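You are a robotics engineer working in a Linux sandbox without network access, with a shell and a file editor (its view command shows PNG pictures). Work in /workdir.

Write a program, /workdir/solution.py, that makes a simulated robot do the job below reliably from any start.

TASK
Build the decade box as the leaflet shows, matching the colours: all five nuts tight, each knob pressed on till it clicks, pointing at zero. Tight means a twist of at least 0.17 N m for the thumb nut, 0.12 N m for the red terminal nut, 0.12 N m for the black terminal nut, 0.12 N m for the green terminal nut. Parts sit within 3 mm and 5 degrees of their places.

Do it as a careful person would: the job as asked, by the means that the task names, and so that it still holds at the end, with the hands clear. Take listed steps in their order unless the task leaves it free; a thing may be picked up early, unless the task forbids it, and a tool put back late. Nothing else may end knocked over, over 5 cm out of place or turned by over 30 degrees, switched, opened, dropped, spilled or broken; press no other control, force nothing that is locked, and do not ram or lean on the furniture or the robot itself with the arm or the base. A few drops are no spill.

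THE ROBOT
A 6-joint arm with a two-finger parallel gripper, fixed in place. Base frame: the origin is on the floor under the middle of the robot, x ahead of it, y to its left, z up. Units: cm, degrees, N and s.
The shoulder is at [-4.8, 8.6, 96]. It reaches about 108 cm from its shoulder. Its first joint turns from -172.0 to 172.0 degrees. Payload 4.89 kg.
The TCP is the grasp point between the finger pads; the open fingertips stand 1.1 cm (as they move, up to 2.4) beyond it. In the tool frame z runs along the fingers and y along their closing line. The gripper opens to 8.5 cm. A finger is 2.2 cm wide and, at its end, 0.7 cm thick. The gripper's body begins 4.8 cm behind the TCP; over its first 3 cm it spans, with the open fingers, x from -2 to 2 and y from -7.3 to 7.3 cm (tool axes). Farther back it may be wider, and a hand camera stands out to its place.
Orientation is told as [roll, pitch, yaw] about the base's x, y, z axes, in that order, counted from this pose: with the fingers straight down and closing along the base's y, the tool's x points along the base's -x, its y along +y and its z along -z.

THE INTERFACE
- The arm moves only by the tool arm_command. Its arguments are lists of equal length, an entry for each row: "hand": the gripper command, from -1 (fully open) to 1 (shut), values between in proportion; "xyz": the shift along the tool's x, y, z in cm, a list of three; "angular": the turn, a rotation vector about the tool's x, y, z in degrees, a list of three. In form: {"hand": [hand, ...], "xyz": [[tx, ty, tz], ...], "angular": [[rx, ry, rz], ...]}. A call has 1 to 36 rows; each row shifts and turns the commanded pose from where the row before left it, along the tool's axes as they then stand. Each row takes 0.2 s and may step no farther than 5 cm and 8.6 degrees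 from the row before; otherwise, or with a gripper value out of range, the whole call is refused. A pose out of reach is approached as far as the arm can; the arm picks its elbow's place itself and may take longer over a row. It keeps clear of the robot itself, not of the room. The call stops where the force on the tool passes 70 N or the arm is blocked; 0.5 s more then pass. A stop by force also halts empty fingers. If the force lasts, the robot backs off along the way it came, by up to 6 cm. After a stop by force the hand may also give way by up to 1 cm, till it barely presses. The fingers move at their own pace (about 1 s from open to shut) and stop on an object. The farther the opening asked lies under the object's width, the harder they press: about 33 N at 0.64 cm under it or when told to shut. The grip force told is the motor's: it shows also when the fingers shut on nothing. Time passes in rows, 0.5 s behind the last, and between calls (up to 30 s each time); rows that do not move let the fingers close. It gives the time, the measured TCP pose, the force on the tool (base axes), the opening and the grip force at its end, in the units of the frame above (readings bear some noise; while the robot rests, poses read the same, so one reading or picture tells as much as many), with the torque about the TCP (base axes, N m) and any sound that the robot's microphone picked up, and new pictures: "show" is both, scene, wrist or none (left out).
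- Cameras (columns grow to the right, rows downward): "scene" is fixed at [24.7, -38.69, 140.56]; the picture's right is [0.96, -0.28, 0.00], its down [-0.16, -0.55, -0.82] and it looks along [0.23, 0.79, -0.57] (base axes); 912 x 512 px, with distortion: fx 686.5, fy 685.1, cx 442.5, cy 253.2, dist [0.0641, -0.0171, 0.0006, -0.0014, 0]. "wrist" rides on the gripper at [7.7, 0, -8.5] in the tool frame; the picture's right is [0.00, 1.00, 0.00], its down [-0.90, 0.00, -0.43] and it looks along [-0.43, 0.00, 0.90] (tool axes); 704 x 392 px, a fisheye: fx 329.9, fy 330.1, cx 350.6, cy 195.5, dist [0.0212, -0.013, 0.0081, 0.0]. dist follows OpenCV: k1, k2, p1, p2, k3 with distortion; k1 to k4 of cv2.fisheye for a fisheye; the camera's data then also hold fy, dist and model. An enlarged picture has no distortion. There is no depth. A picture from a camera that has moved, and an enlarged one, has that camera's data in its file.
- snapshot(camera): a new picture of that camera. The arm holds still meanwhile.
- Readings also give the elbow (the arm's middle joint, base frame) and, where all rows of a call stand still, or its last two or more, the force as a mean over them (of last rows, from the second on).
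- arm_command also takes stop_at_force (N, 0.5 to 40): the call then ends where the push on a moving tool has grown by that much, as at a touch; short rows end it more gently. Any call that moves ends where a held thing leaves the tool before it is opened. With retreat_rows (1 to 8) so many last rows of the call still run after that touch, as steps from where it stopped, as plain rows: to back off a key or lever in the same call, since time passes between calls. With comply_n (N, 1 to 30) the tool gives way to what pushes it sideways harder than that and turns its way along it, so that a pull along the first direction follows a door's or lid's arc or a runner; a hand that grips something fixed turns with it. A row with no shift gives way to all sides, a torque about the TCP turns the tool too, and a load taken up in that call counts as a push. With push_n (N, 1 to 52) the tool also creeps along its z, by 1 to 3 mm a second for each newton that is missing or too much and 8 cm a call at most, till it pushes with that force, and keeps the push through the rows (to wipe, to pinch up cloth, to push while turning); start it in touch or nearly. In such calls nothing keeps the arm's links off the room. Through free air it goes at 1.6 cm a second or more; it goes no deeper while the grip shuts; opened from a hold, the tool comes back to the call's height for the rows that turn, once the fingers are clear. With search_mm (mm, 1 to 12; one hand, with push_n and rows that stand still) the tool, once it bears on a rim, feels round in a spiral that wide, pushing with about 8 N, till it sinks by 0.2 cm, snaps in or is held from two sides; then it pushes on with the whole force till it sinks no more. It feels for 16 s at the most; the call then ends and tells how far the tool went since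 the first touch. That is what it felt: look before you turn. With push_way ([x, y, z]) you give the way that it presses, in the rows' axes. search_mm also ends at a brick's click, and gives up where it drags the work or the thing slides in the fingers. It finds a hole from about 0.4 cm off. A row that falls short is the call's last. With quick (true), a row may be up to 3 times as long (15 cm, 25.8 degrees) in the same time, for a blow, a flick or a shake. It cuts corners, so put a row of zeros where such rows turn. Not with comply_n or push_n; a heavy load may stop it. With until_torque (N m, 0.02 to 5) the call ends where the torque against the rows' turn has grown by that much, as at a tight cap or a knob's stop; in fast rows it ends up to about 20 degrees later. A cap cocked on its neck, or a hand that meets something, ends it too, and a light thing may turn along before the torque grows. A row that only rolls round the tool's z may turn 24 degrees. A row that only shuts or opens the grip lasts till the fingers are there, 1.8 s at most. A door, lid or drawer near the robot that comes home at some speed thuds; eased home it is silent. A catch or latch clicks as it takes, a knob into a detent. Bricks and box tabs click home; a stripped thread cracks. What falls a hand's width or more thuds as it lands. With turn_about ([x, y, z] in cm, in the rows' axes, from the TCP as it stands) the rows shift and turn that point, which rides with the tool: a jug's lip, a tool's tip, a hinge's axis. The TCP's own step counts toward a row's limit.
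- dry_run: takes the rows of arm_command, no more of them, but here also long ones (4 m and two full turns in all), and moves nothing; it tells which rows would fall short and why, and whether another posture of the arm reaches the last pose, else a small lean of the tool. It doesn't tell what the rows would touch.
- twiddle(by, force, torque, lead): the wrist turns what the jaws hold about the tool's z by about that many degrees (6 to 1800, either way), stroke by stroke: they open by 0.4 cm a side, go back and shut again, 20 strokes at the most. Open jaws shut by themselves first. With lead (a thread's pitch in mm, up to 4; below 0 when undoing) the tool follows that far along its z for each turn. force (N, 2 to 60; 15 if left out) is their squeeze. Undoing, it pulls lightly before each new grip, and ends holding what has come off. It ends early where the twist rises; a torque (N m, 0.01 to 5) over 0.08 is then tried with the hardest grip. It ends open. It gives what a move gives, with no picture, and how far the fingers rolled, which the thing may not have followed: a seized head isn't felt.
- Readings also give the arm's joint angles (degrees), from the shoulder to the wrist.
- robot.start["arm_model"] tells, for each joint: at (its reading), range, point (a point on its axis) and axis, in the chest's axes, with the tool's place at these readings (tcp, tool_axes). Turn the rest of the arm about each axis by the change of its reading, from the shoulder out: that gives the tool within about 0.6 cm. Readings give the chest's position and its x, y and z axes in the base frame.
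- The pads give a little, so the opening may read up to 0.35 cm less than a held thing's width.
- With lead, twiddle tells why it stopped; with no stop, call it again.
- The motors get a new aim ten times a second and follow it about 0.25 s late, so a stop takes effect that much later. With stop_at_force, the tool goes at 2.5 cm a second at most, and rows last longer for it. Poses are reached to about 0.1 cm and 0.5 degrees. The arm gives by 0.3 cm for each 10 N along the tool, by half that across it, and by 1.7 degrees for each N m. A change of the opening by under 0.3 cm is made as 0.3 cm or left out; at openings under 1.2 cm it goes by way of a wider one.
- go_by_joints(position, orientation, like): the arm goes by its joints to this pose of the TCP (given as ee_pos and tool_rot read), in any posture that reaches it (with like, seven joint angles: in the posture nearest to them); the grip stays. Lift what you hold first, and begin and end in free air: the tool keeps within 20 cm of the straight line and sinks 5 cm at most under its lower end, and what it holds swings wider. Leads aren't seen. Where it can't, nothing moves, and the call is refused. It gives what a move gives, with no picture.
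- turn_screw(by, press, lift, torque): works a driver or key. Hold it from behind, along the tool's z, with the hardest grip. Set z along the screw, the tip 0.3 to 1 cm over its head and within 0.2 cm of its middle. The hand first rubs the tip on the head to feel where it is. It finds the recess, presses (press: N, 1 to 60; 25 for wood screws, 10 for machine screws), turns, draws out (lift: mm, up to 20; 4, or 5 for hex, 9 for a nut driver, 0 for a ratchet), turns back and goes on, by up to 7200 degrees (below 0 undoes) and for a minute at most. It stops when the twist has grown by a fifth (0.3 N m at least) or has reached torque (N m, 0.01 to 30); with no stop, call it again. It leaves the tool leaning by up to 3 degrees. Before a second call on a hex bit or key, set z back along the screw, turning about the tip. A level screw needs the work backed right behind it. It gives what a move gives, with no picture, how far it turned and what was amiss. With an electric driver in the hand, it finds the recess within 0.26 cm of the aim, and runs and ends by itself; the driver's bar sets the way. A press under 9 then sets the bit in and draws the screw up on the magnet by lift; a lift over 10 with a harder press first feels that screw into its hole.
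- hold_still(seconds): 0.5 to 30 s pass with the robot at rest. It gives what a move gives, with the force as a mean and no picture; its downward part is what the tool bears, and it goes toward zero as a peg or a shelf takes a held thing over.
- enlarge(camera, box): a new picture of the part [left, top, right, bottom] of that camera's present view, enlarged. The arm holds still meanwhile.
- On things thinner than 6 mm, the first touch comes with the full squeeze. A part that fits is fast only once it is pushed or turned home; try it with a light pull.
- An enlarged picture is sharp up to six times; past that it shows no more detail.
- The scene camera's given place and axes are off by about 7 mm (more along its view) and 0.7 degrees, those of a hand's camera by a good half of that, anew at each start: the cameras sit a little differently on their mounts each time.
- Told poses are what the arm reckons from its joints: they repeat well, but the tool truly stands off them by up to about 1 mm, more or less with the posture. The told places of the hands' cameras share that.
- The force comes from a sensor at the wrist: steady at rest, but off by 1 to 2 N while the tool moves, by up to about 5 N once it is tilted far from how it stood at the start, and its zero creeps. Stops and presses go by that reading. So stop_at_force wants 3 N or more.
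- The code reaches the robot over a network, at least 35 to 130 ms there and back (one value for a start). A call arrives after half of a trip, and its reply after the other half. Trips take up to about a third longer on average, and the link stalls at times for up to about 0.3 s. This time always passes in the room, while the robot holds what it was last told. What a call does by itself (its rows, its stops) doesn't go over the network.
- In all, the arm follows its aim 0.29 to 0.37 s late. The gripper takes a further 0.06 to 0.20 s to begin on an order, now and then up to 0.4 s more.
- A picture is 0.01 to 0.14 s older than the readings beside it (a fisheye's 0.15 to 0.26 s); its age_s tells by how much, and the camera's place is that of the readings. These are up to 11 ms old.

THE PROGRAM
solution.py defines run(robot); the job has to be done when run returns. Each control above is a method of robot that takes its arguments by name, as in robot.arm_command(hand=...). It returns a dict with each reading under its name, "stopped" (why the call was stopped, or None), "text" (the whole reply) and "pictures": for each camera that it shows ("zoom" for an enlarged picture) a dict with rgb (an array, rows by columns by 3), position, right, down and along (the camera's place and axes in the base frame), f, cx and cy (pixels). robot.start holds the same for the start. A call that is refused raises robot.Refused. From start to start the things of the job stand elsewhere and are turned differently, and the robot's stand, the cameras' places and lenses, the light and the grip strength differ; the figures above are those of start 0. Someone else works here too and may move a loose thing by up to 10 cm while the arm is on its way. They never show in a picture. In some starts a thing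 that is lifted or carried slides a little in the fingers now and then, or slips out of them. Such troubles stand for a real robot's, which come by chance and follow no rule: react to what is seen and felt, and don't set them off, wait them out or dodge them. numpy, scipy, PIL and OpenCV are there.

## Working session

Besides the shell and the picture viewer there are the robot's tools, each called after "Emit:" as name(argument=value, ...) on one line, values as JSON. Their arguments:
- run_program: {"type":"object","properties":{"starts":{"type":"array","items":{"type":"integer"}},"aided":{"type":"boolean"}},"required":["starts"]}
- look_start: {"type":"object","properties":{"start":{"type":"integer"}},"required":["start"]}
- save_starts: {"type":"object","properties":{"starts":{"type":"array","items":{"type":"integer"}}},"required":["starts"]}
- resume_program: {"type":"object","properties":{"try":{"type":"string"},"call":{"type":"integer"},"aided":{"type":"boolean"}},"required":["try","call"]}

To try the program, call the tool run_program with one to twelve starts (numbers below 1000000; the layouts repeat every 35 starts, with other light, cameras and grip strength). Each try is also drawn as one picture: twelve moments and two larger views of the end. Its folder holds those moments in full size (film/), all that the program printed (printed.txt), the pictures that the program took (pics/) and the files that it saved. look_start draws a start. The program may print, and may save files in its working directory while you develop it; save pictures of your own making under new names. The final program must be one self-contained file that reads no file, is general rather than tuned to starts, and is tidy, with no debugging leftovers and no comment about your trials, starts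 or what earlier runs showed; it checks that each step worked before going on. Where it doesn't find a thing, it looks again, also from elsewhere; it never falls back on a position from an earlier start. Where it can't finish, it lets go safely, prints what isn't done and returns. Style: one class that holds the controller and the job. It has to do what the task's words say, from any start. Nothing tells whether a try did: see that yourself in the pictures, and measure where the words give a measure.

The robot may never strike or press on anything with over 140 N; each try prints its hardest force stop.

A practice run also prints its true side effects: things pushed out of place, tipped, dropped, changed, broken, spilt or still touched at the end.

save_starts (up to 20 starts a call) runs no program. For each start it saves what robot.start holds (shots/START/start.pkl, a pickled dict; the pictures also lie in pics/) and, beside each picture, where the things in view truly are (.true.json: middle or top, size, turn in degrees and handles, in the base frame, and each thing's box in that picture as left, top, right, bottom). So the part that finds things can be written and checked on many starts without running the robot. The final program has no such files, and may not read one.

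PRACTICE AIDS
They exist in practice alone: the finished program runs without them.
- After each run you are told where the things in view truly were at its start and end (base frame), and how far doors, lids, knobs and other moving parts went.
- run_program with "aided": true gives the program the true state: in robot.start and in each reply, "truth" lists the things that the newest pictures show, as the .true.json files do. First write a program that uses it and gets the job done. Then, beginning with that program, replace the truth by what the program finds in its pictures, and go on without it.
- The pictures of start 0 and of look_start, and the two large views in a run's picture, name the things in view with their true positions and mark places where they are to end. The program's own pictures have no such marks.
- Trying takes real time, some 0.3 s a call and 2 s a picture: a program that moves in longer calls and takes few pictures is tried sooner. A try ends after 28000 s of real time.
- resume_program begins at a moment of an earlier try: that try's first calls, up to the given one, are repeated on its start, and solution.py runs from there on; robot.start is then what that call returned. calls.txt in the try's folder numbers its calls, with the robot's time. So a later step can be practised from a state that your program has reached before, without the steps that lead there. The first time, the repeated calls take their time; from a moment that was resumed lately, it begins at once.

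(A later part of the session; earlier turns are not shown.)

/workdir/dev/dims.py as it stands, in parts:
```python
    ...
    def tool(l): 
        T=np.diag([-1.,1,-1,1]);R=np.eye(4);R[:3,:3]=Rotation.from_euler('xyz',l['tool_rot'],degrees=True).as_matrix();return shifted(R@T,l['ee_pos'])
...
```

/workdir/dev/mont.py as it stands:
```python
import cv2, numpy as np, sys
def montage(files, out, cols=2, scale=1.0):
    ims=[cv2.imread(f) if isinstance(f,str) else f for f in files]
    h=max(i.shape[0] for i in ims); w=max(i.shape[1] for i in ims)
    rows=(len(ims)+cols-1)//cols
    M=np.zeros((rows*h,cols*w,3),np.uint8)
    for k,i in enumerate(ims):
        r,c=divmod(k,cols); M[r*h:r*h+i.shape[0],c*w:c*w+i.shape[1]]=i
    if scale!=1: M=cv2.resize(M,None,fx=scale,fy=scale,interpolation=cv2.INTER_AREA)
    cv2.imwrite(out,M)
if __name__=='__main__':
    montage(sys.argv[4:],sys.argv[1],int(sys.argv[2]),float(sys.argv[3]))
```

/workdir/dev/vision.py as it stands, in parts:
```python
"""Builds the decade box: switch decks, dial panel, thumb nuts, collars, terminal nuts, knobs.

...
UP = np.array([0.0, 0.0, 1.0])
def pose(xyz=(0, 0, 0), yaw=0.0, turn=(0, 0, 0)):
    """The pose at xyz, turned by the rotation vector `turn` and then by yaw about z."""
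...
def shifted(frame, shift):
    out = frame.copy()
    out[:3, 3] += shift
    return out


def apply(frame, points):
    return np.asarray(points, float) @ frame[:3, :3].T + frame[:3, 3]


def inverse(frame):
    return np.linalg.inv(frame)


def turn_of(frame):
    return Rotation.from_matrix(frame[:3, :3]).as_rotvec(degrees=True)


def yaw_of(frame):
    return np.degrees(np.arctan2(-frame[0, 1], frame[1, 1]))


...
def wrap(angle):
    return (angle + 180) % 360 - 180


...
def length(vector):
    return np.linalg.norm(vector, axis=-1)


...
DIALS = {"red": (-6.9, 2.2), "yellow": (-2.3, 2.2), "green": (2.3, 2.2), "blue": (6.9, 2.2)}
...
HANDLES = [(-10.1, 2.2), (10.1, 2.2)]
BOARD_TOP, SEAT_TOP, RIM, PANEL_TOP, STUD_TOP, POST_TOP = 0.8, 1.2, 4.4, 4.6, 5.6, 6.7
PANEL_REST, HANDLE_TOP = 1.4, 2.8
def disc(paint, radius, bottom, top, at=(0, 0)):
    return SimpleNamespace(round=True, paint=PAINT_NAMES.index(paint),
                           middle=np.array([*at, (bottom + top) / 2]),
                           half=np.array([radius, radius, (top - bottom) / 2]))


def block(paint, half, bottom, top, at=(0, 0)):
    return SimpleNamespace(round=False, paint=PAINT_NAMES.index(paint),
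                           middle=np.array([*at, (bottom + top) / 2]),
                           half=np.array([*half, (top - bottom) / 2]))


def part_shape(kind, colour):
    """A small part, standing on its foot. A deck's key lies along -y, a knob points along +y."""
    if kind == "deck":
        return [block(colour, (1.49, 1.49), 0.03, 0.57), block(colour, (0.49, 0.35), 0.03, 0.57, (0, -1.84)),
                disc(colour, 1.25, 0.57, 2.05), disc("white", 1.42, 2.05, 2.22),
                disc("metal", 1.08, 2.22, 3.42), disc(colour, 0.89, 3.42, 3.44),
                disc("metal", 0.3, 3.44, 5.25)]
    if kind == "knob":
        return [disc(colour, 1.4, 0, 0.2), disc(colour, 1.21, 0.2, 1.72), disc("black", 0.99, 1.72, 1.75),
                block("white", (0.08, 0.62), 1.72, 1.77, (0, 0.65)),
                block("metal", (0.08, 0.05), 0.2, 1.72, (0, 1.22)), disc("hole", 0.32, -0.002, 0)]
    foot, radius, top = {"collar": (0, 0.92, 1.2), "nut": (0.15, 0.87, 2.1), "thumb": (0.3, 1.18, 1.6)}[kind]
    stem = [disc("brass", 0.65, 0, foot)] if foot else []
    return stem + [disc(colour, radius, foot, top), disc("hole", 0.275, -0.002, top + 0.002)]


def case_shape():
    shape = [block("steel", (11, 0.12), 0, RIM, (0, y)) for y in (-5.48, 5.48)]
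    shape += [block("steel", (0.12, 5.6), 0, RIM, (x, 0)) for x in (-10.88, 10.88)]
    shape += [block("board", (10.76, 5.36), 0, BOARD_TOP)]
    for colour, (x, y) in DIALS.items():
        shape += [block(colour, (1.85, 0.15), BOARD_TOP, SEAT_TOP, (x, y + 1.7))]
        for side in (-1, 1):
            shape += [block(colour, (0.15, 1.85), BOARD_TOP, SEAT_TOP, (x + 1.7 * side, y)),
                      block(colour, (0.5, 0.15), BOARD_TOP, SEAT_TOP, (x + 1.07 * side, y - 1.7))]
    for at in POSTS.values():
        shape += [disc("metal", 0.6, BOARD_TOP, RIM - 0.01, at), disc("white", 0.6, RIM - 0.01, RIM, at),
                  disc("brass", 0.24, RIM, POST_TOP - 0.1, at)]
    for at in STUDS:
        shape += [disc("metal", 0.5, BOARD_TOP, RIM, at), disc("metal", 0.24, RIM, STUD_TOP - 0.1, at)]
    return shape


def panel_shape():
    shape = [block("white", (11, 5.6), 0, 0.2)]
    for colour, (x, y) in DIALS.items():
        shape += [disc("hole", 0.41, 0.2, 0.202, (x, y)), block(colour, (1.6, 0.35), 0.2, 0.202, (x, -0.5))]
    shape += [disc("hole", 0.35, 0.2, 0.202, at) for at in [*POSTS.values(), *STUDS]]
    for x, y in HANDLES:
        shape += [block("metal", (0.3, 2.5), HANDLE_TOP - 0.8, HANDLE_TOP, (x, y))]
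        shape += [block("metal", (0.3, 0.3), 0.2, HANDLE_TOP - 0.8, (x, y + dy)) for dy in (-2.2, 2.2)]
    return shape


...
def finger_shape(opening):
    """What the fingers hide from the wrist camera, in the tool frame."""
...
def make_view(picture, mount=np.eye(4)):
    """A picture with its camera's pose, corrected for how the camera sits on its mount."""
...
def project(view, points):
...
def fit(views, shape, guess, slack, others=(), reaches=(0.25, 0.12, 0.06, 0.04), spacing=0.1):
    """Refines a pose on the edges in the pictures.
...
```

```bash
cd /workdir; python3 - <<'EOF'
s=open('dev/vision.py').read()
a=s.index('    if kind == "deck":');b=s.index('def case_shape')
s=s[:a]+'''    if kind == "deck":
        return [block(colour, (1.485, 1.485), 0.06, 0.7), block(colour, (0.48, 0.36), 0.06, 0.68, (0, -1.83)),
                disc(colour, 1.25, 0.7, 2.0), disc("white", 1.44, 2.0, 2.22),
                disc("metal", 1.08, 2.22, 3.44), disc(colour, 0.893, 3.44, 3.46),
                disc("metal", 0.297, 3.46, 5.25)]
    if kind == "knob":
        return [disc(colour, 1.385, 0.02, 0.25), disc(colour, 1.225, 0.25, 1.7), disc("black", 0.99, 1.72, 1.75),
                block("white", (0.09, 0.6), 1.76, 1.79, (0, 0.68)),
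                block("metal", (0.085, 0.06), 0.25, 1.76, (0, 1.22)), disc("hole", 0.32, 0, 0.02)]
    foot, radius, top = {"collar": (0.02, 0.935, 1.2), "nut": (0.32, 0.885, 2.08), "thumb": (0.6, 1.175, 1.61)}[kind]
    stem = [] if kind == "collar" else [disc("brass", 0.65, 0.02, foot)]
    return stem + [disc(colour, radius, foot, top), disc("hole", 0.278, 0, top + 0.02)]


'''+s[b:]
s=s.replace("block(colour, (1.6, 0.35), 0.2, 0.202, (x, -0.5))","block(colour, (1.59, 0.35), 0.2, 0.202, (x, -0.42))")
open('dev/vision.py','w').write(s)
EOF
cat > dev/ctl0.py <<'EOF'

DOWN = np.diag([-1.0, 1.0, -1.0, 1.0])
def upright(xyz, yaw): return pose(xyz, yaw) @ DOWN
np.set_printoptions(precision=3,suppress=True,linewidth=170)
import pickle
class X:
    def __init__(s, robot):
        s.robot=robot; s.take(robot.start); s.aim=s.tool.copy(); s.hand=-1.0 if robot.start['gripper_width']>8 else 1.0 if robot.start['grip_force']>5 else 1-2*robot.start['gripper_width']/8.5
        he=[-0.009,0.087,0.581,0.276,0.089,-0.511]; s.mount=pose(he[:3],turn=he[3:]); s.log=[]
        s.cam=pose([7.69,-0.03,-8.47]); s.cam[:3,:3]=np.array([[0,1,0],[-0.9024,0,-0.431],[-0.431,0,0.9024]]).T
        s.lens=SimpleNamespace(focal=np.array([329.9,330.1]),centre=np.array([350.6,195.5]),fisheye=True,dist=[0.0212,-0.013,0.0081])
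    def take(s,r):
        s.last=r; R=np.eye(4); R[:3,:3]=Rotation.from_euler('xyz',r['tool_rot'],degrees=True).as_matrix()
        s.tool=shifted(R@DOWN,r['ee_pos']); s.opening=r['gripper_width']
    def rep(s,tag=''):
        l=s.last; known=('time','ee_pos','tool_rot','ft_force','torque','gripper_width','grip_force','joint','elbow','chest','mean force','truth')
        extra=[x[:330] for x in l['text'].split('\n') if not x.startswith(known)]
        print(tag,'t',l['time'],l['ee_pos'],l['tool_rot'],'F',l['ft_force'],'T',l['torque'],'w',l['gripper_width'],'g',l['grip_force'],extra)
    def roll(s,T):
        w=T[:3,3]-24.2*T[:3,2]-[6,0,0]; j1=np.arctan2(w[1],w[0])-np.arcsin(13.4/length(w[:2]))
        e=np.cross([-np.sin(j1),np.cos(j1),0],T[:3,2]); return np.degrees(np.arctan2(-e@T[:3,1],e@T[:3,0]))
    def path(s,a,b,step):
        swing=np.cross(a[:3,2],b[:3,2]); ang=np.degrees(np.arctan2(length(swing),a[:3,2]@b[:3,2])); swing=swing/max(length(swing),1e-9)*ang
        ra,rb=s.roll(a),s.roll(b)
        for n in range(max(1,int(np.ceil(length(b[:3,3]-a[:3,3])/step))),400):
            out=[]
            for t in np.arange(1,n+1)/n:
                T=pose(turn=swing*t)@a; T[:3,3]=a[:3,3]+t*(b[:3,3]-a[:3,3])
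                out.append(T@pose(yaw=wrap(s.roll(T)-(ra+t*(rb-ra)))))
            if max(length(turn_of(inverse(p)@q)) for p,q in zip([a]+out,out))<8.4: return out
    def send(s,poses,**o):
        for i in range(0,len(poses),36):
            ch=poses[i:i+36]; steps=[inverse(p)@q for p,q in zip([s.aim]+ch,ch)]
            s.take(s.robot.arm_command(hand=[s.hand]*len(ch),xyz=[x[:3,3].tolist() for x in steps],angular=[turn_of(x).tolist() for x in steps],**o))
            if s.last['stopped']:
                pts=[s.aim]+ch; k=int(np.argmin([length(p[:3,3]-s.tool[:3,3])+0.02*length(turn_of(inverse(p)@s.tool)) for p in pts]))
                d=pts[min(k+1,len(pts)-1)][:3,3]-pts[max(k-1,0)][:3,3]; d=d/max(length(d),1e-9)
                s.aim=shifted(pts[k],d*((s.tool[:3,3]-pts[k][:3,3])@d)); return False
            s.aim=ch[-1]
        return True
    def move(s,*goals,step=4.5,still=0,**o):
        poses=[];a=s.aim
        for g in goals: poses+=s.path(a,g,step); a=g
        return s.send(poses+[a]*still,**o)
    def grip(s,w,n=1):
        s.hand=float(np.clip(1-2*w/8.5,-1,1)); s.send([s.aim]*n)
    def settle(s,goal,tol=0.025,rise=0.5):
        for i in range(4):
            err=goal[:3,3]-s.tool[:3,3]; rot=turn_of(goal@inverse(s.tool))
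            print('   settle',err,rot)
            if length(err[:2])<tol and abs(err[2])<0.06 and length(rot[:2])<0.3 and abs(rot[2])<0.5: return
            s.aim=s.tool.copy() if i==0 else shifted(pose(turn=-rot)@shifted(s.aim,-s.aim[:3,3]),s.aim[:3,3]-err)
            s.move(shifted(goal,[0.15,0.15,rise])@pose(yaw=1),goal,still=1,step=0.3)
    def zoom(s,points,tag=''):
        s.lens.frame=s.tool@s.cam@s.mount; uv=project(s.lens,points); lo=np.maximum(uv.min(0),0); hi=np.minimum(uv.max(0),[703,391])
        r=s.robot.enlarge(camera='wrist',box=[int(lo[0]),int(lo[1]),int(hi[0]),int(hi[1])]); p=r['pictures']['zoom']
        v=make_view(p,s.mount); v.blinds=[(finger_shape(s.opening),s.tool)]; s.log.append((tag,p,{k:x for k,x in s.last.items() if k!='pictures'},r.get('truth'))); s.truth=r.get('truth'); return v
    def around(s,c,r,tag=''): return s.zoom(np.array(c)+r*np.r_[np.eye(3),-np.eye(3)],tag)
    def scene(s,c,r,tag=''):
        v=make_view(s.robot.start['pictures']['scene']) if 'scene' in s.robot.start['pictures'] else make_view(s.robot.snapshot(camera='scene')['pictures']['scene'])
        uv=project(v,np.array(c)+r*np.r_[np.eye(3),-np.eye(3)]); lo=np.maximum(uv.min(0),0); hi=np.minimum(uv.max(0),[911,511])
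        rr=s.robot.enlarge(camera='scene',box=[int(lo[0]),int(lo[1]),int(hi[0]),int(hi[1])]); s.log.append((tag,rr['pictures']['zoom'],{k:x for k,x in s.last.items() if k!='pictures'},rr.get('truth'))); s.truth=rr.get('truth')
    def show(s,*names):
        for t in s.truth or []:
            if any(n in t['name'] for n in names): print('    TRUE',t['name'],t['centre'],t['yaw'],t['tilt'],t['foot_top_z'],{k:v for k,v in t.items() if k not in('name','centre','yaw','tilt','foot_top_z','size')})
    def save(s): pickle.dump(s.log,open('log.pkl','wb'))
    def up(s,z): s.move(shifted(s.aim,[0,0,z-s.aim[2,3]]))
EOF
cat > dev/e4.py <<'EOF'
def run(robot):
    s=X(robot)
    try: go(s)
    finally: s.save()
def go(s):
    T={t['name']:t for t in s.robot.start['truth']}
    case=pose([64.73,39.6,74],-89.7)
    for yaw in (15,105):
        s.move(upright([45,25,92],yaw),still=2); s.scene([45,25,104],17,'gripper')
    placed=[]
    for colour,pyaw in (('red',0),('green',20),('yellow',0)):
        t=T[colour+' switch deck']; sh=part_shape('deck',colour)
        g=pose([*t['centre'][:2],74],t['yaw'])@pose([0,0.35,0])
        s.move(upright([*g[:2,3],87],pyaw),still=2); s.grip(3.6)
        v=s.around(g[:3,3]+[0,0,2],2.6,'deck')
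        r=fit([v],sh,g,[1,1,0,0,0,10]); print(colour,r.pose[:3,3],yaw_of(r.pose),r.share); s.show(colour+' switch')
        if r.share<0.6: continue
        G=upright(r.pose[:3,3]+[0,0,2.4+2.43],pyaw)
        s.move(shifted(G,[0,0,1.2]),still=1); s.settle(shifted(G,[0,0,1.2]))
        s.move(G,step=0.4,stop_at_force=6); s.rep('down'); s.grip(0,2); s.rep('grip')
        held=inverse(s.tool)@r.pose
        v=s.around(r.pose[:3,3]+[0,0,2.2],2.5,'grasped'); r2=fit([v],sh,r.pose,[1,1,0,0,0,10]); print('  grasped',(inverse(s.tool)@r2.pose)[:3,3],yaw_of(r2.pose),r2.share)
        held=inverse(s.tool)@r2.pose
        s.up(87); s.rep('lift')
        goal=case@pose([*DIALS[colour],BOARD_TOP])@inverse(held)
        s.move(shifted(goal,[0,0,87-goal[2,3]]),still=2); s.rep('over')
        v=s.zoom(apply(case,[[x,y,2] for x in(-9,0,9) for y in(-5,5)]),'case'); r3=fit([v],case_shape(),case,[1,1,.3,0,0,3],[(sh,s.tool@held)]+placed,spacing=.2); case=r3.pose
        print('  case',case[:3,3],yaw_of(case),r3.share)
        v=s.around(apply(s.tool@held,[0,0,2.2]),2.5,'held'); r4=fit([v],sh,s.tool@held,[.5,.5,.5,5,5,10]); d=inverse(s.tool@held)@r4.pose; print('  held',d[:3,3],turn_of(d),r4.share)
        r4=fit([v],sh,s.tool@held,[.5,.5,0,0,0,10]); d=inverse(s.tool@held)@r4.pose; print('  held',d[:3,3],turn_of(d),r4.share); held=held@d
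        goal=case@pose([*DIALS[colour],BOARD_TOP])@inverse(held)
        s.move(shifted(goal,[0,0,0.7]),still=1); s.settle(shifted(goal,[0,0,0.7]))
        s.move(shifted(goal,[0,0,-0.4]),step=0.1,stop_at_force=4); s.rep('insert'); print('  off',s.tool[:3,3]-goal[:3,3])
        s.move(shifted(s.aim,[0,0,-0.4]),step=0.1,still=2); s.rep('press'); print('  off',s.tool[:3,3]-goal[:3,3])
        s.move(shifted(s.aim,[0,0,0.35]),step=0.2); s.grip(3.0,2); s.rep('open'); s.up(87)
        placed.append((sh,case@pose([*DIALS[colour],BOARD_TOP])))
        v=s.around(apply(case,[*DIALS[colour],3]),2.8,'placed'); r5=fit([v],sh,placed[-1][1],[.5,.5,.3,0,0,10],[(case_shape(),case)]); d=inverse(placed[-1][1])@r5.pose; print('  placed',d[:3,3],turn_of(d),r5.share); s.show(colour+' switch','case')
EOF
cat dev/vision.py dev/ctl0.py dev/e4.py > solution.py
```

```text
(no output)
```

Emit:
run_program(starts=[0], aided=true)

```text
start 0: the program crashed; ended at 0 s after 1 calls; force stops 0; side effects: none; picture: runs/006_start0/film.png
truly, at the start (base frame, cm): steel case middle [64.7, 39.6, 77.3], turned -90.0 degrees; red switch deck middle [64.6, 60.1, 76.7], turned -29.0 degrees; yellow switch deck middle [37.7, 38.9, 76.7], turned -62.0 degrees; green switch deck middle [45.7, 57.9, 76.7], turned 26.0 degrees; blue switch deck middle [71.8, 55.7, 76.7], turned 153.0 degrees; dial panel middle [50.2, 40.1, 76.8], turned -92.0 degrees; red terminal collar middle [38.1, 23.6, 74.6], turned -117.0 degrees; black terminal collar middle [48.2, 25.9, 74.6], turned 51.0 degrees; green terminal collar middle [37.5, 30.9, 74.6], turned 41.0 degrees; thumb nut middle [75.9, 23.5, 74.8], turned 126.0 degrees; thumb nut middle [75.6, 15.3, 74.8], turned -77.0 degrees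; red terminal nut middle [65.3, 21.5, 75.0], turned -167.0 degrees; black terminal nut middle [66.7, 6.0, 75.0], turned -116.0 degrees; green terminal nut middle [54.0, 16.0, 75.0], turned 54.0 degrees; red pointer knob middle [53.9, 64.1, 74.9], turned 125.0 degrees; yellow pointer knob middle [81.4, 66.2, 74.9], turned -65.0 degrees
truly, at the end (base frame, cm): steel case middle [64.7, 39.6, 77.3], turned -90.0 degrees; red switch deck middle [64.6, 60.1, 76.7], turned -29.0 degrees; yellow switch deck middle [37.7, 38.9, 76.7], turned -62.0 degrees; green switch deck middle [45.7, 57.9, 76.7], turned 26.0 degrees; blue switch deck middle [71.8, 55.7, 76.7], turned 153.0 degrees; dial panel middle [50.2, 40.1, 76.8], turned -92.0 degrees; red terminal collar middle [38.1, 23.6, 74.6], turned -117.0 degrees; black terminal collar middle [48.2, 25.9, 74.6], turned 51.0 degrees; green terminal collar middle [37.5, 30.9, 74.6], turned 41.0 degrees; thumb nut middle [75.9, 23.5, 74.8], turned 126.0 degrees; thumb nut middle [75.6, 15.3, 74.8], turned -77.0 degrees; red terminal nut middle [65.3, 21.5, 75.0], turned -167.0 degrees; black terminal nut middle [66.7, 6.0, 75.0], turned -116.0 degrees; green terminal nut middle [54.0, 16.0, 75.0], turned 54.0 degrees; red pointer knob middle [53.9, 64.1, 74.9], turned 125.0 degrees; yellow pointer knob middle [81.4, 66.2, 74.9], turned -65.0 degrees
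Traceback (most recent call last):
  File "solution.py", line 403, in run
    try: go(s)
         ~~^^^
  File "solution.py", line 409, in go
    s.move(upright([45,25,92],yaw),still=2); s.scene([45,25,104],17,'gripper')
    ~~~~~~^^^^^^^^^^^^^^^^^^^^^^^^^^^^^^^^^
  File "solution.py", line 377, in move
    return s.send(poses+[a]*still,**o)
           ~~~~~~^^^^^^^^^^^^^^^^^^^^^
  File "solution.py", line 367, in send
    s.take(s.robot.arm_command(hand=[s.hand]*len(ch),xyz=[x[:3,3].tolist() for x in steps],angular=[turn_of(x).tolist() for x in steps],**o))
           ~~~~~~~~~~~~~~~~~~~^^^^^^^^^^^^^^^^^^^^^^^^^^^^^^^^^^^^^^^^^^^^^^^^^^^^^^^^^^^^^^^^^^^^^^^^^^^^^^^^^^^^^^^^^^^^^^^^^^^^^^^^^^^^^^
Refused: row 8 steps farther than a row can; nothing moved
```

```bash
cd /workdir; cut -c1-230 $(ls -d runs/* | tail -1)/printed.txt | head -60
```

```text
Traceback (most recent call last):
  File "solution.py", line 403, in run
    try: go(s)
         ~~^^^
  File "solution.py", line 409, in go
    s.move(upright([45,25,92],yaw),still=2); s.scene([45,25,104],17,'gripper')
    ~~~~~~^^^^^^^^^^^^^^^^^^^^^^^^^^^^^^^^^
  File "solution.py", line 377, in move
    return s.send(poses+[a]*still,**o)
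           ~~~~~~^^^^^^^^^^^^^^^^^^^^^
  File "solution.py", line 367, in send
    s.take(s.robot.arm_command(hand=[s.hand]*len(ch),xyz=[x[:3,3].tolist() for x in steps],angular=[turn_of(x).tolist() for x in steps],**o))
           ~~~~~~~~~~~~~~~~~~~^^^^^^^^^^^^^^^^^^^^^^^^^^^^^^^^^^^^^^^^^^^^^^^^^^^^^^^^^^^^^^^^^^^^^^^^^^^^^^^^^^^^^^^^^^^^^^^^^^^^^^^^^^^^^^
Refused: row 8 steps farther than a row can; nothing moved
```

```bash
cd /workdir; sed -i 's/wrap(s.roll(T)-(ra+t\*(rb-ra)))/wrap(ra+t*(rb-ra)-s.roll(T))/' dev/ctl0.py; cat dev/vision.py dev/ctl0.py dev/e4.py > solution.py
```

```text
(no output)
```

Emit:
run_program(starts=[0], aided=true)

```text
start 0: the program ran to its end; ended at 112 s after 79 calls; force stops 0; side effects: none; picture: runs/007_start0/film.png
truly, at the start (base frame, cm): steel case middle [64.7, 39.6, 77.3], turned -90.0 degrees; red switch deck middle [64.6, 60.1, 76.7], turned -29.0 degrees; yellow switch deck middle [37.7, 38.9, 76.7], turned -62.0 degrees; green switch deck middle [45.7, 57.9, 76.7], turned 26.0 degrees; blue switch deck middle [71.8, 55.7, 76.7], turned 153.0 degrees; dial panel middle [50.2, 40.1, 76.8], turned -92.0 degrees; red terminal collar middle [38.1, 23.6, 74.6], turned -117.0 degrees; black terminal collar middle [48.2, 25.9, 74.6], turned 51.0 degrees; green terminal collar middle [37.5, 30.9, 74.6], turned 41.0 degrees; thumb nut middle [75.9, 23.5, 74.8], turned 126.0 degrees; thumb nut middle [75.6, 15.3, 74.8], turned -77.0 degrees; red terminal nut middle [65.3, 21.5, 75.0], turned -167.0 degrees; black terminal nut middle [66.7, 6.0, 75.0], turned -116.0 degrees; green terminal nut middle [54.0, 16.0, 75.0], turned 54.0 degrees; red pointer knob middle [53.9, 64.1, 74.9],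 turned 125.0 degrees; yellow pointer knob middle [81.4, 66.2, 74.9], turned -65.0 degrees
truly, at the end (base frame, cm): steel case middle [64.7, 39.6, 77.3], turned -90.0 degrees; red switch deck middle [66.6, 46.5, 77.4], turned -90.0 degrees; yellow switch deck middle [66.6, 41.9, 77.4], turned -90.0 degrees; green switch deck middle [66.6, 37.3, 77.4], turned -90.0 degrees; blue switch deck middle [71.8, 55.7, 76.7], turned 153.0 degrees; dial panel middle [50.2, 40.1, 76.8], turned -92.0 degrees; red terminal collar middle [38.1, 23.6, 74.6], turned -117.0 degrees; black terminal collar middle [48.2, 25.9, 74.6], turned 51.0 degrees; green terminal collar middle [37.5, 30.9, 74.6], turned 41.0 degrees; thumb nut middle [75.9, 23.5, 74.8], turned 126.0 degrees; thumb nut middle [75.6, 15.3, 74.8], turned -77.0 degrees; red terminal nut middle [65.3, 21.5, 75.0], turned -167.0 degrees; black terminal nut middle [66.7, 6.0, 75.0], turned -116.0 degrees; green terminal nut middle [54.0, 16.0, 75.0], turned 54.0 degrees; red pointer knob middle [53.9, 64.1, 74.9], turned 125.0 degrees; yellow pointer knob middle [81.4, 66.2, 74.9], turned -65.0 degrees
-0.074]
press t 72.1 [66.94, 37.27, 79.55] [0.0, 0.0, -95.8] F [-1.2, -0.6, 9.6] T [-0.04, 0.18, 0.01] w 2.18 g 32.7 []
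  off [ 0.002  0.013 -0.084]
open t 74.6 [66.92, 37.28, 79.49] [0.1, 0.0, -95.8] F [0.1, 0.1, 0.3] T [-0.01, -0.03, 0.03] w 3.04 g 0.1 []
  placed [-0.074  0.096 -0.06 ] [ 0.     0.    -0.163] 0.797979797979798
    TRUE steel case [64.7, 39.6, 77.3] -90.0 0 [74.0, 80.7] {}
    TRUE green switch deck [66.6, 37.3, 77.4] -90.0 0 [74.7, 80.0] {}
yellow [38.061 39.086 74.   ] -61.49036039386004 0.9018867924528302
    TRUE yellow switch deck [37.7, 38.9, 76.7] -62.0 0 [74.0, 79.3] {}
   settle [0.051 0.146 0.13 ] [-0.001  0.3   -0.2  ]
   settle [ 0.011 -0.064  0.   ] [-0.2 -0.2  0.2]
   settle [-0.089  0.086 -0.04 ] [-0.101  0.3   -0.2  ]
   settle [ 0.001 -0.044  0.04 ] [ 0.  -0.2  0. ]
down t 90.1 [38.03, 39.07, 78.85] [-0.1, -0.2, -0.1] F [0.4, -0.2, 0.4] T [0.03, 0.05, 0.02] w 3.63 g 0.1 []
grip t 91.7 [38.03, 39.07, 78.87] [-0.1, -0.2, -0.1] F [0.3, 0.2, 0.7] T [0.04, 0.03, 0.02] w 2.18 g 32.7 []
  grasped [ 0.012 -0.006  4.87 ] -60.7061461045693 0.7687861271676301
lift t 92.9 [38.01, 39.05, 87.03] [-0.1, -0.2, -0.1] F [-0.1, -0.5, -0.3] T [0.07, -0.04, -0.03] w 2.18 g 32.7 []
over t 95.3 [66.89, 41.89, 87.0] [-0.3, -0.5, -29.0] F [0.1, -0.1, -0.5] T [0.01, 0.0, 0.0] w 2.18 g 32.8 []
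  case [64.729 39.613 73.999] -89.64717947505568 0.9139072847682119
  held [0.002 0.02  0.024] [ 0.381 -0.28  -0.681] 0.8175675675675675
  held [-0.003  0.014  0.   ] [ 0.     0.    -0.467] 0.8287671232876712
   settle [0.023 0.039 0.029] [ 0.359  0.032 -0.072]
   settle [0.043 0.029 0.009] [-0.128  0.184  0.125]
   settle [-0.057 -0.031 -0.011] [-0.192 -0.351  0.126]
   settle [ 0.053 -0.011  0.009] [0.008 0.223 0.026]
insert t 106.6 [66.91, 41.94, 79.57] [0.0, -0.4, -28.6] F [0.0, 0.2, 0.5] T [-0.03, -0.03, 0.0] w 2.18 g 32.9 ["stopped in row 11: the force on the tool changed by as much as was asked; the commanded pose now lies on the row's line, as far along as the tool got"]
  off [ 0.007  0.001 -0.099]
press t 108.7 [66.92, 41.94, 79.56] [0.0, -0.3, -28.6] F [-1.4, -1.1, 9.0] T [-0.01, 0.1, 0.02] w 2.18 g 33.0 []
  off [ 0.017  0.001 -0.109]
open t 111.1 [66.93, 41.94, 79.43] [0.0, -0.4, -28.6] F [0.6, -0.2, 0.2] T [0.03, 0.07, 0.01] w 3.08 g 0.1 []
  placed [ 0.061 -0.068 -0.048] [ 0.     0.    -0.008] 0.8859649122807017
    TRUE steel case [64.7, 39.6, 77.3] -90.0 0 [74.0, 80.7] {}
    TRUE yellow switch deck [66.6, 41.9, 77.4] -90.0 0 [74.7, 80.0] {}
```

```bash
cd /workdir; cut -c1-200 $(ls -d runs/* | tail -1)/printed.txt | head -52
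```

```text
red [64.783 60.425 74.   ] -28.288140049566813 0.8507462686567164
    TRUE red switch deck [64.6, 60.1, 76.7] -29.0 0 [74.0, 79.3] {}
   settle [ 0.053 -0.025  0.03 ] [-0.1  0.   0.1]
   settle [-0.057 -0.045 -0.03 ] [-0.1  0.   0.1]
   settle [-0.007  0.085  0.05 ] [ 0.1  0.  -0.2]
   settle [-0.027 -0.035 -0.05 ] [0.1 0.  0. ]
down t 20.7 [64.77, 60.39, 78.86] [0.0, 0.0, -0.1] F [0.1, -0.4, 0.3] T [0.06, 0.0, 0.02] w 3.55 g 0.0 []
grip t 22.2 [64.77, 60.39, 78.86] [-0.1, 0.0, -0.1] F [0.1, -0.2, 0.3] T [0.0, 0.01, 0.01] w 2.18 g 32.9 []
  grasped [ 0.022 -0.033  4.86 ] -28.76341058494128 0.8114285714285714
lift t 23.3 [64.76, 60.4, 86.95] [-0.1, 0.1, -0.1] F [0.1, 0.0, -0.6] T [-0.01, 0.0, 0.0] w 2.18 g 32.9 []
over t 26.0 [66.93, 46.52, 87.0] [-0.2, -0.1, -60.8] F [-0.2, -0.6, -0.6] T [0.09, -0.07, 0.0] w 2.18 g 32.9 []
  case [64.795 39.6   74.021] -89.73077731746078 0.8933002481389578
  held [ 0.043  0.087 -0.012] [ 0.181 -0.652  0.69 ] 0.7975460122699386
  held [-0.003  0.073  0.   ] [-0.   -0.    0.32] 0.7777777777777778
   settle [-0.034 -0.001  0.021] [ 0.136 -0.04  -0.087]
   settle [-0.014 -0.011 -0.039] [ 0.    -0.     0.113]
insert t 32.5 [66.93, 46.52, 79.55] [-0.1, 0.0, -61.5] F [0.1, -0.4, 1.1] T [0.03, -0.02, -0.01] w 2.18 g 32.7 ["stopped in row 12: the force on the tool changed by as much as was asked; the commanded
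  off [-0.006  0.011 -0.131]
press t 34.5 [66.94, 46.53, 79.55] [-0.1, 0.0, -61.5] F [-1.4, -1.3, 8.6] T [0.0, 0.06, 0.0] w 2.18 g 32.5 []
  off [ 0.004  0.021 -0.131]
open t 37.0 [66.94, 46.51, 79.47] [-0.1, 0.0, -61.5] F [0.1, -0.4, 0.3] T [0.04, -0.03, -0.03] w 3.08 g 0.0 []
  placed [-0.029  0.013 -0.006] [0.    0.    0.134] 0.8387096774193549
    TRUE steel case [64.7, 39.6, 77.3] -90.0 0 [74.0, 80.7] {}
    TRUE red switch deck [66.6, 46.5, 77.4] -90.0 0 [74.7, 80.0] {}
green [45.519 58.238 74.   ] 25.819136748844713 0.9163636363636364
    TRUE green switch deck [45.7, 57.9, 76.7] 26.0 0 [74.0, 79.3] {}
   settle [ 0.009 -0.032 -0.01 ] [-0.162  0.154  0.1  ]
   settle [0.019 0.058 0.01 ] [-0.034  0.094 -0.1  ]
   settle [-0.031 -0.022  0.04 ] [-0.12  -0.256  0.   ]
   settle [ 0.069  0.058 -0.03 ] [-0.034  0.094  0.   ]
down t 51.7 [45.56, 58.27, 78.83] [0.0, -0.1, 20.1] F [0.2, 0.2, 0.4] T [-0.06, -0.01, -0.01] w 3.55 g 0.2 []
grip t 53.1 [45.56, 58.26, 78.84] [0.0, -0.1, 20.1] F [0.0, -0.4, 0.9] T [-0.04, -0.04, -0.01] w 2.18 g 32.8 []
  grasped [ 0.085 -0.011  4.84 ] 27.1512508040754 0.7083333333333334
lift t 54.3 [45.56, 58.24, 86.97] [0.0, 0.0, 20.1] F [-0.1, -0.3, -0.6] T [0.05, -0.05, 0.01] w 2.18 g 32.5 []
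over t 58.4 [67.03, 37.23, 87.06] [0.2, -0.3, -96.8] F [-0.4, -0.4, -0.3] T [0.06, -0.09, -0.01] w 2.18 g 33.3 []
  case [64.718 39.567 73.994] -89.65878729910862 0.8635658914728682
  held [ 0.133 -0.006 -0.03 ] [ 0.051 -0.923 -1.159] 0.75
  held [ 0.054 -0.004  0.   ] [-0.     0.    -0.795] 0.6036585365853658
   settle [ 0.018 -0.003 -0.126] [0.22  0.178 0.284]
   settle [-0.042 -0.093 -0.006] [ 0.069 -0.309 -0.315]
   settle [0.058 0.047 0.044] [-0.267  0.33   0.185]
   settle [-0.062  0.007  0.024] [ 0.257 -0.429  0.086]
insert t 70.1 [66.92, 37.27, 79.56] [0.1, 0.0, -95.8] F [0.2, -0.1, 0.7] T [0.03, 0.01, 0.0] w 2.18 g 32.6 ["stopped in row 12: the force on the tool changed by as much as was asked; the commanded pos
  off [-0.018  0.013 -0.074]
press t 72.1 [66.94, 37.27, 79.55] [0.0, 0.0, -95.8] F [-1.2, -0.6, 9.6] T [-0.04, 0.18, 0.01] w 2.18 g 32.7 []
  off [ 0.002  0.013 -0.084]
open t 74.6 [66.92, 37.28, 79.49] [0.1, 0.0, -95.8] F [0.1, 0.1, 0.3] T [-0.01, -0.03, 0.03] w 3.04 g 0.1 []
  placed [-0.074  0.096 -0.06 ] [ 0.     0.    -0.163] 0.797979797979798
    TRUE steel case [64.7, 39.6, 77.3] -90.0 0 [74.0, 80.7] {}
    TRUE green switch deck [66.6, 37.3, 77.4] -90.0 0 [74.7, 80.0] {}
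yellow [38.061 39.086 74.   ] -61.49036039386004 0.9018867924528302
    TRUE yellow switch deck [37.7, 38.9, 76.7] -62.0 0 [74.0, 79.3] {}
```

```bash
cd /workdir
sed -i 's/POST_TOP = 0.8,/POST_TOP = 0.7,/' dev/vision.py
python3 - <<'EOF'
import pickle,sys,cv2
sys.path.insert(0,'dev')
from mont import montage
from vision import *
L=pickle.load(open('runs/007_start0/log.pkl','rb'))
ims=[]
for t,p,l,tr in L[:2]:
    v=make_view(p);im=p['rgb'][...,::-1].copy();c=np.array(l['ee_pos']);side=np.cross(v.frame[:3,2],UP);side/=length(side)
    for z in range(-2,28,2):
        for x in range(-12,13,2):
            u=project(v,c+side*x+UP*z);cv2.circle(im,tuple(int(a) for a in u),2 if x==0 or z%10==0 else 1,(0,255,255) if x==0 or z%10==0 else (255,0,255),-1)
    print(side,l['tool_rot'])
    ims.append(cv2.resize(im[:,200:720],None,fx=1.35,fy=1.35))
ims+=[L[i][1]['rgb'][...,::-1] for i in (9,10)]
montage(ims,'view/m1.png',2,1)
EOF
```

```text
[ 0.95906417 -0.28318883  0.        ] [0.0, -0.2, 14.9]
[ 0.95906417 -0.28318883  0.        ] [0.0, -0.2, 104.9]
```

View /workdir/view/m1.png

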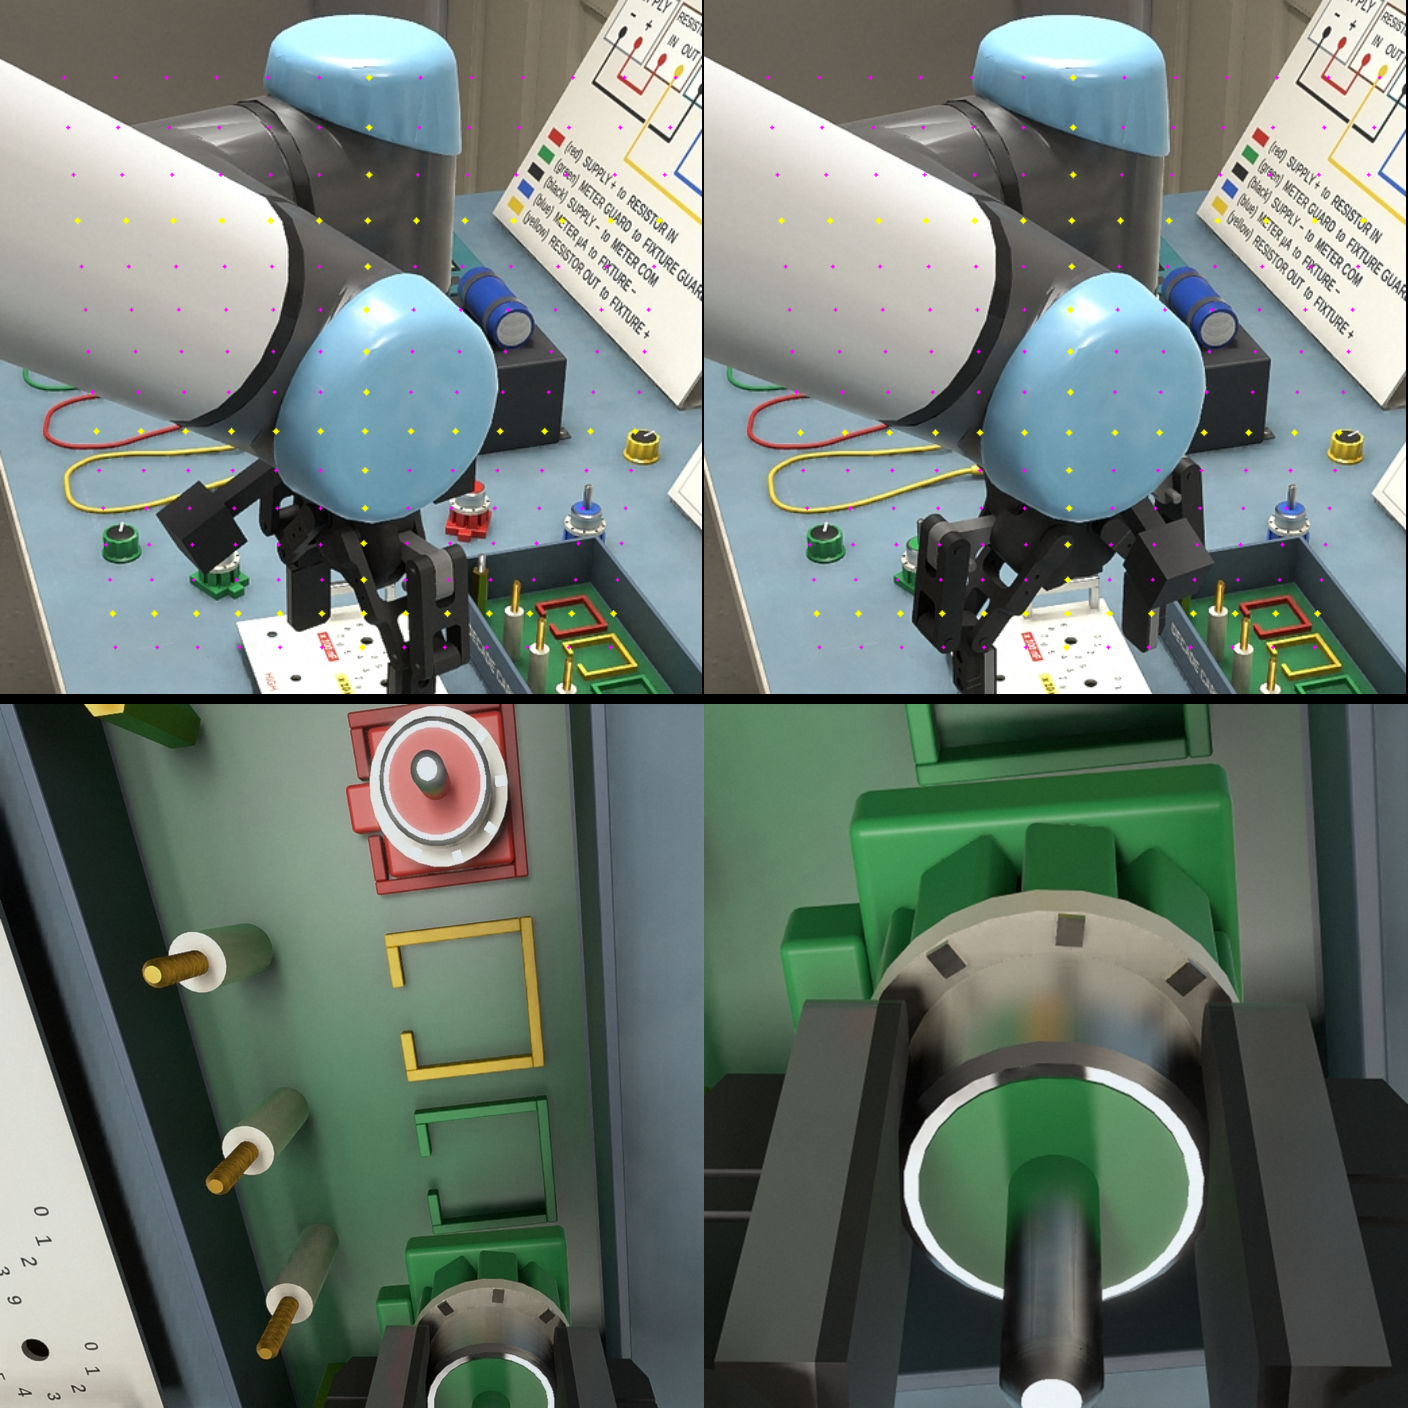

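```bash
cd /workdir; python3 - <<'EOF'
s=open('dev/ctl0.py').read()
a=s.index('    def settle');b=s.index('    def zoom')
s=s[:a]+'''    def settle(s,goal,tol=0.03,rise=0.4,n=4):
        for i in range(n):
            err=goal[:3,3]-s.tool[:3,3]; rot=turn_of(goal@inverse(s.tool))
            if length(err[:2])<tol and abs(err[2])<0.08 and length(rot[:2])<0.35 and abs(rot[2])<0.5: break
            s.aim=shifted(pose(turn=-0.5*rot)@shifted(s.aim,-s.aim[:3,3]),s.aim[:3,3]-0.5*err)
            s.move(shifted(goal,[0,0,rise]),step=1,); s.move(goal,still=1,step=0.1)
        print('   settled',i,goal[:3,3]-s.tool[:3,3],turn_of(goal@inverse(s.tool)))
'''+s[b:]
open('dev/ctl0.py','w').write(s)
EOF
cat > dev/e5.py <<'EOF'
def run(robot):
    s=X(robot)
    try: go(s)
    finally: s.save()
def go(s):
    s.take(s.robot.hold_still(seconds=0.5)); s.aim=s.tool.copy()
    case=pose([64.73,39.6,74],-89.7)
    colour='blue';pyaw=-50;sh=part_shape('deck',colour)
    g=pose([71.8,55.7,74],153)@pose([0,0.35,0])
    s.move(upright([*g[:2,3],87],pyaw),still=2); s.grip(3.6)
    v=s.around(g[:3,3]+[0,0,2],2.6,'deck'); r=fit([v],sh,g,[1,1,0,0,0,10]); print(colour,r.pose[:3,3],yaw_of(r.pose),r.share)
    G=upright(r.pose[:3,3]+[0,0,2.4+2.43],pyaw)
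    s.move(shifted(G,[0,0,1.2])); s.move(G,step=0.2,stop_at_force=6); s.grip(0,2); held=inverse(s.tool)@r.pose; held[1,3]=0
    s.up(87); goal=case@pose([*DIALS[colour],BOARD_TOP])@inverse(held)
    s.move(shifted(goal,[0,0,87-goal[2,3]]),shifted(goal,[0,0,1.0])); s.move(shifted(goal,[0,0,0.6]),step=.1); s.settle(shifted(goal,[0,0,0.6]))
    s.move(shifted(goal,[0,0,-0.4]),step=0.1,stop_at_force=4); print('  off',s.tool[:3,3]-goal[:3,3]); s.grip(3.0,2); s.up(88)
    panel=pose([50.25,40.07,75.42],-91.88); ps=panel_shape()
    corners=[[x,y,0.2] for x in(-11,0,11) for y in(-5.6,5.6)]
    G=panel@pose([10.1,0.6,0.2+0.25+2.42],90)@DOWN
    s.move(shifted(G,[0,0,88-G[2,3]]),still=2); s.grip(2.2)
    v=s.zoom(apply(panel,corners),'panel'); r=fit([v],ps,panel,[1,1,.3,0,0,3],spacing=.2); panel=r.pose; print('panel',panel[:3,3],yaw_of(panel),r.share)
    s.around(apply(panel,[10.1,2.2,1.5]),3,'handle')
    G=panel@pose([10.1,0.6,0.2+0.25+2.42],90)@DOWN
    s.move(shifted(G,[0,0,3])); s.move(G,step=0.3,stop_at_force=6); s.rep('down'); s.grip(0,3); s.rep('grip')
    held=inverse(s.tool)@panel
    def look(tag):
        nonlocal held
        v=s.zoom(apply(s.tool@held,corners),tag); r=fit([v],ps,s.tool@held,[1,1,1,5,5,5],reaches=(0.8,0.5,0.25,0.12,0.06,0.04),spacing=.2)
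        d=inverse(s.tool@held)@r.pose; print(tag,'change',d[:3,3],turn_of(d),'world',r.pose[:3,3],turn_of(pose(yaw=-yaw_of(r.pose))@r.pose),yaw_of(r.pose),r.share); held=inverse(s.tool)@r.pose; s.show('panel')
    look('grasped')
    s.move(shifted(s.aim,[0,0,3]),step=0.4,still=3); s.rep('lift'); look('lifted')
    s.take(s.robot.hold_still(seconds=5)); look('later')
    s.scene(apply(s.tool@held,[0,0,0]),13,'side')
    s.move(shifted(s.aim,[0,0,4]),step=1,still=3); s.rep('lift'); look('lifted2')
EOF
cat dev/vision.py dev/ctl0.py dev/e5.py > solution.py
```

```text
(no output)
```

Emit:
resume_program(try="007_start0", call=79, aided=true)

```text
start 0: the program ran to its end; ended at 155 s after 31 calls; force stops 0; side effects: db panel is still touched; picture: runs/008_start0/film.png
truly, at the start (base frame, cm): steel case middle [64.7, 39.6, 77.3], turned -90.0 degrees; red switch deck middle [64.6, 60.1, 76.7], turned -29.0 degrees; yellow switch deck middle [37.7, 38.9, 76.7], turned -62.0 degrees; green switch deck middle [45.7, 57.9, 76.7], turned 26.0 degrees; blue switch deck middle [71.8, 55.7, 76.7], turned 153.0 degrees; dial panel middle [50.2, 40.1, 76.8], turned -92.0 degrees; red terminal collar middle [38.1, 23.6, 74.6], turned -117.0 degrees; black terminal collar middle [48.2, 25.9, 74.6], turned 51.0 degrees; green terminal collar middle [37.5, 30.9, 74.6], turned 41.0 degrees; thumb nut middle [75.9, 23.5, 74.8], turned 126.0 degrees; thumb nut middle [75.6, 15.3, 74.8], turned -77.0 degrees; red terminal nut middle [65.3, 21.5, 75.0], turned -167.0 degrees; black terminal nut middle [66.7, 6.0, 75.0], turned -116.0 degrees; green terminal nut middle [54.0, 16.0, 75.0], turned 54.0 degrees; red pointer knob middle [53.9,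 64.1, 74.9], turned 125.0 degrees; yellow pointer knob middle [81.4, 66.2, 74.9], turned -65.0 degrees
truly, at the end (base frame, cm): steel case middle [64.7, 39.6, 77.3], turned -90.0 degrees; red switch deck middle [66.6, 46.5, 77.4], turned -90.0 degrees; yellow switch deck middle [66.6, 41.9, 77.4], turned -90.0 degrees; green switch deck middle [66.6, 37.3, 77.4], turned -90.0 degrees; blue switch deck middle [66.6, 32.7, 77.4], turned -90.0 degrees; dial panel middle [50.2, 40.1, 83.7], turned -92.0 degrees; red terminal collar middle [38.1, 23.6, 74.6], turned -117.0 degrees; black terminal collar middle [48.2, 25.9, 74.6], turned 51.0 degrees; green terminal collar middle [37.5, 30.9, 74.6], turned 41.0 degrees; thumb nut middle [75.9, 23.5, 74.8], turned 126.0 degrees; thumb nut middle [75.6, 15.3, 74.8], turned -77.0 degrees; red terminal nut middle [65.3, 21.5, 75.0], turned -167.0 degrees; black terminal nut middle [66.7, 6.0, 75.0], turned -116.0 degrees; green terminal nut middle [54.0, 16.0, 75.0], turned 54.0 degrees; red pointer knob middle [53.9, 64.1, 74.9], turned 125.0 degrees; yellow pointer knob middle [81.4, 66.2, 74.9], turned -65.0 degrees
blue [71.695 55.355 74.   ] 152.2739676471909 0.8656716417910447
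   settled 1 [-0.012 -0.015 -0.01 ] [0.13  0.056 0.126]
  off [0.012 0.005 0.49 ]
panel [50.231 40.045 75.422] -91.88530907743062 0.9835858585858586
down t 142.2 [50.46, 29.97, 78.28] [0.2, -0.1, -1.9] F [0.0, -0.4, 0.4] T [0.04, -0.02, 0.02] w 2.22 g 0.2 []
grip t 143.8 [50.46, 29.97, 78.28] [0.1, -0.1, -1.9] F [0.1, -0.4, 0.3] T [0.06, -0.01, 0.01] w 0.59 g 31.6 []
grasped change [-0.059 -0.008  0.018] [-0.032 -0.141  0.008] world [50.225 40.104 75.439] [-0.032 -0.141  0.   ] -91.87763849755027 0.9655172413793104
    TRUE dial panel [50.2, 40.1, 76.8] -92.0 0 [75.4, 78.2] {}
lift t 146.9 [50.49, 29.92, 81.29] [-0.2, -0.1, -1.9] F [0.0, -0.5, -1.9] T [-0.15, -0.01, 0.0] w 0.59 g 32.6 []
lifted change [-0.024 -0.006 -0.065] [ 0.02  -0.091 -0.06 ] world [50.25  40.063 78.331] [-0.012 -0.532  0.   ] -91.93856494226875 0.9901639344262295
    TRUE dial panel [50.2, 40.1, 79.7] -92.0 0 [78.2, 81.2] {}
later change [ 0.003  0.001 -0.013] [-0.012 -0.045  0.009] world [50.25  40.06  78.319] [-0.024 -0.577  0.   ] -91.9293181578364 0.9950819672131147
    TRUE dial panel [50.2, 40.1, 79.7] -92.0 1 [78.2, 81.2] {}
lift t 155.1 [50.43, 29.9, 85.3] [-0.2, -0.1, -1.9] F [0.4, -0.3, -2.3] T [-0.16, 0.03, -0.02] w 0.59 g 32.3 []
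lifted2 change [ 0.007  0.052 -0.009] [-0.018  0.039  0.008] world [50.242 40.031 82.32 ] [-0.042 -0.538  0.   ] -91.92154511169262 0.9917763157894737
    TRUE dial panel [50.2, 40.1, 83.7] -92.0 1 [82.2, 85.2] {}
```

```bash
cd /workdir; R=$(ls -d runs/* | tail -1); echo $R; cut -c1-200 $R/printed.txt | head -12; cat > dev/lg.py <<'EOF'
import pickle,sys,glob
sys.path.insert(0,'dev')
from mont import montage
R=sorted(glob.glob('runs/*'))[-1]
L=pickle.load(open(R+'/log.pkl','rb'))
ids=[int(x) for x in sys.argv[3:]] or range(len(L))
print([(i,L[i][0]) for i in ids])
montage([L[i][1]['rgb'][...,::-1] for i in ids],'view/m1.png',int(sys.argv[1]),float(sys.argv[2]))
EOF
python3 dev/lg.py 2 0.8 1 2 4 6
```

```text
runs/008_start0
blue [71.695 55.355 74.   ] 152.2739676471909 0.8656716417910447
   settled 1 [-0.012 -0.015 -0.01 ] [0.13  0.056 0.126]
  off [0.012 0.005 0.49 ]
panel [50.231 40.045 75.422] -91.88530907743062 0.9835858585858586
down t 142.2 [50.46, 29.97, 78.28] [0.2, -0.1, -1.9] F [0.0, -0.4, 0.4] T [0.04, -0.02, 0.02] w 2.22 g 0.2 []
grip t 143.8 [50.46, 29.97, 78.28] [0.1, -0.1, -1.9] F [0.1, -0.4, 0.3] T [0.06, -0.01, 0.01] w 0.59 g 31.6 []
grasped change [-0.059 -0.008  0.018] [-0.032 -0.141  0.008] world [50.225 40.104 75.439] [-0.032 -0.141  0.   ] -91.87763849755027 0.9655172413793104
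    TRUE dial panel [50.2, 40.1, 76.8] -92.0 0 [75.4, 78.2] {}
lift t 146.9 [50.49, 29.92, 81.29] [-0.2, -0.1, -1.9] F [0.0, -0.5, -1.9] T [-0.15, -0.01, 0.0] w 0.59 g 32.6 []
lifted change [-0.024 -0.006 -0.065] [ 0.02  -0.091 -0.06 ] world [50.25  40.063 78.331] [-0.012 -0.532  0.   ] -91.93856494226875 0.9901639344262295
    TRUE dial panel [50.2, 40.1, 79.7] -92.0 0 [78.2, 81.2] {}
later change [ 0.003  0.001 -0.013] [-0.012 -0.045  0.009] world [50.25  40.06  78.319] [-0.024 -0.577  0.   ] -91.9293181578364 0.9950819672131147
[(1, 'panel'), (2, 'handle'), (4, 'lifted'), (6, 'side')]
```

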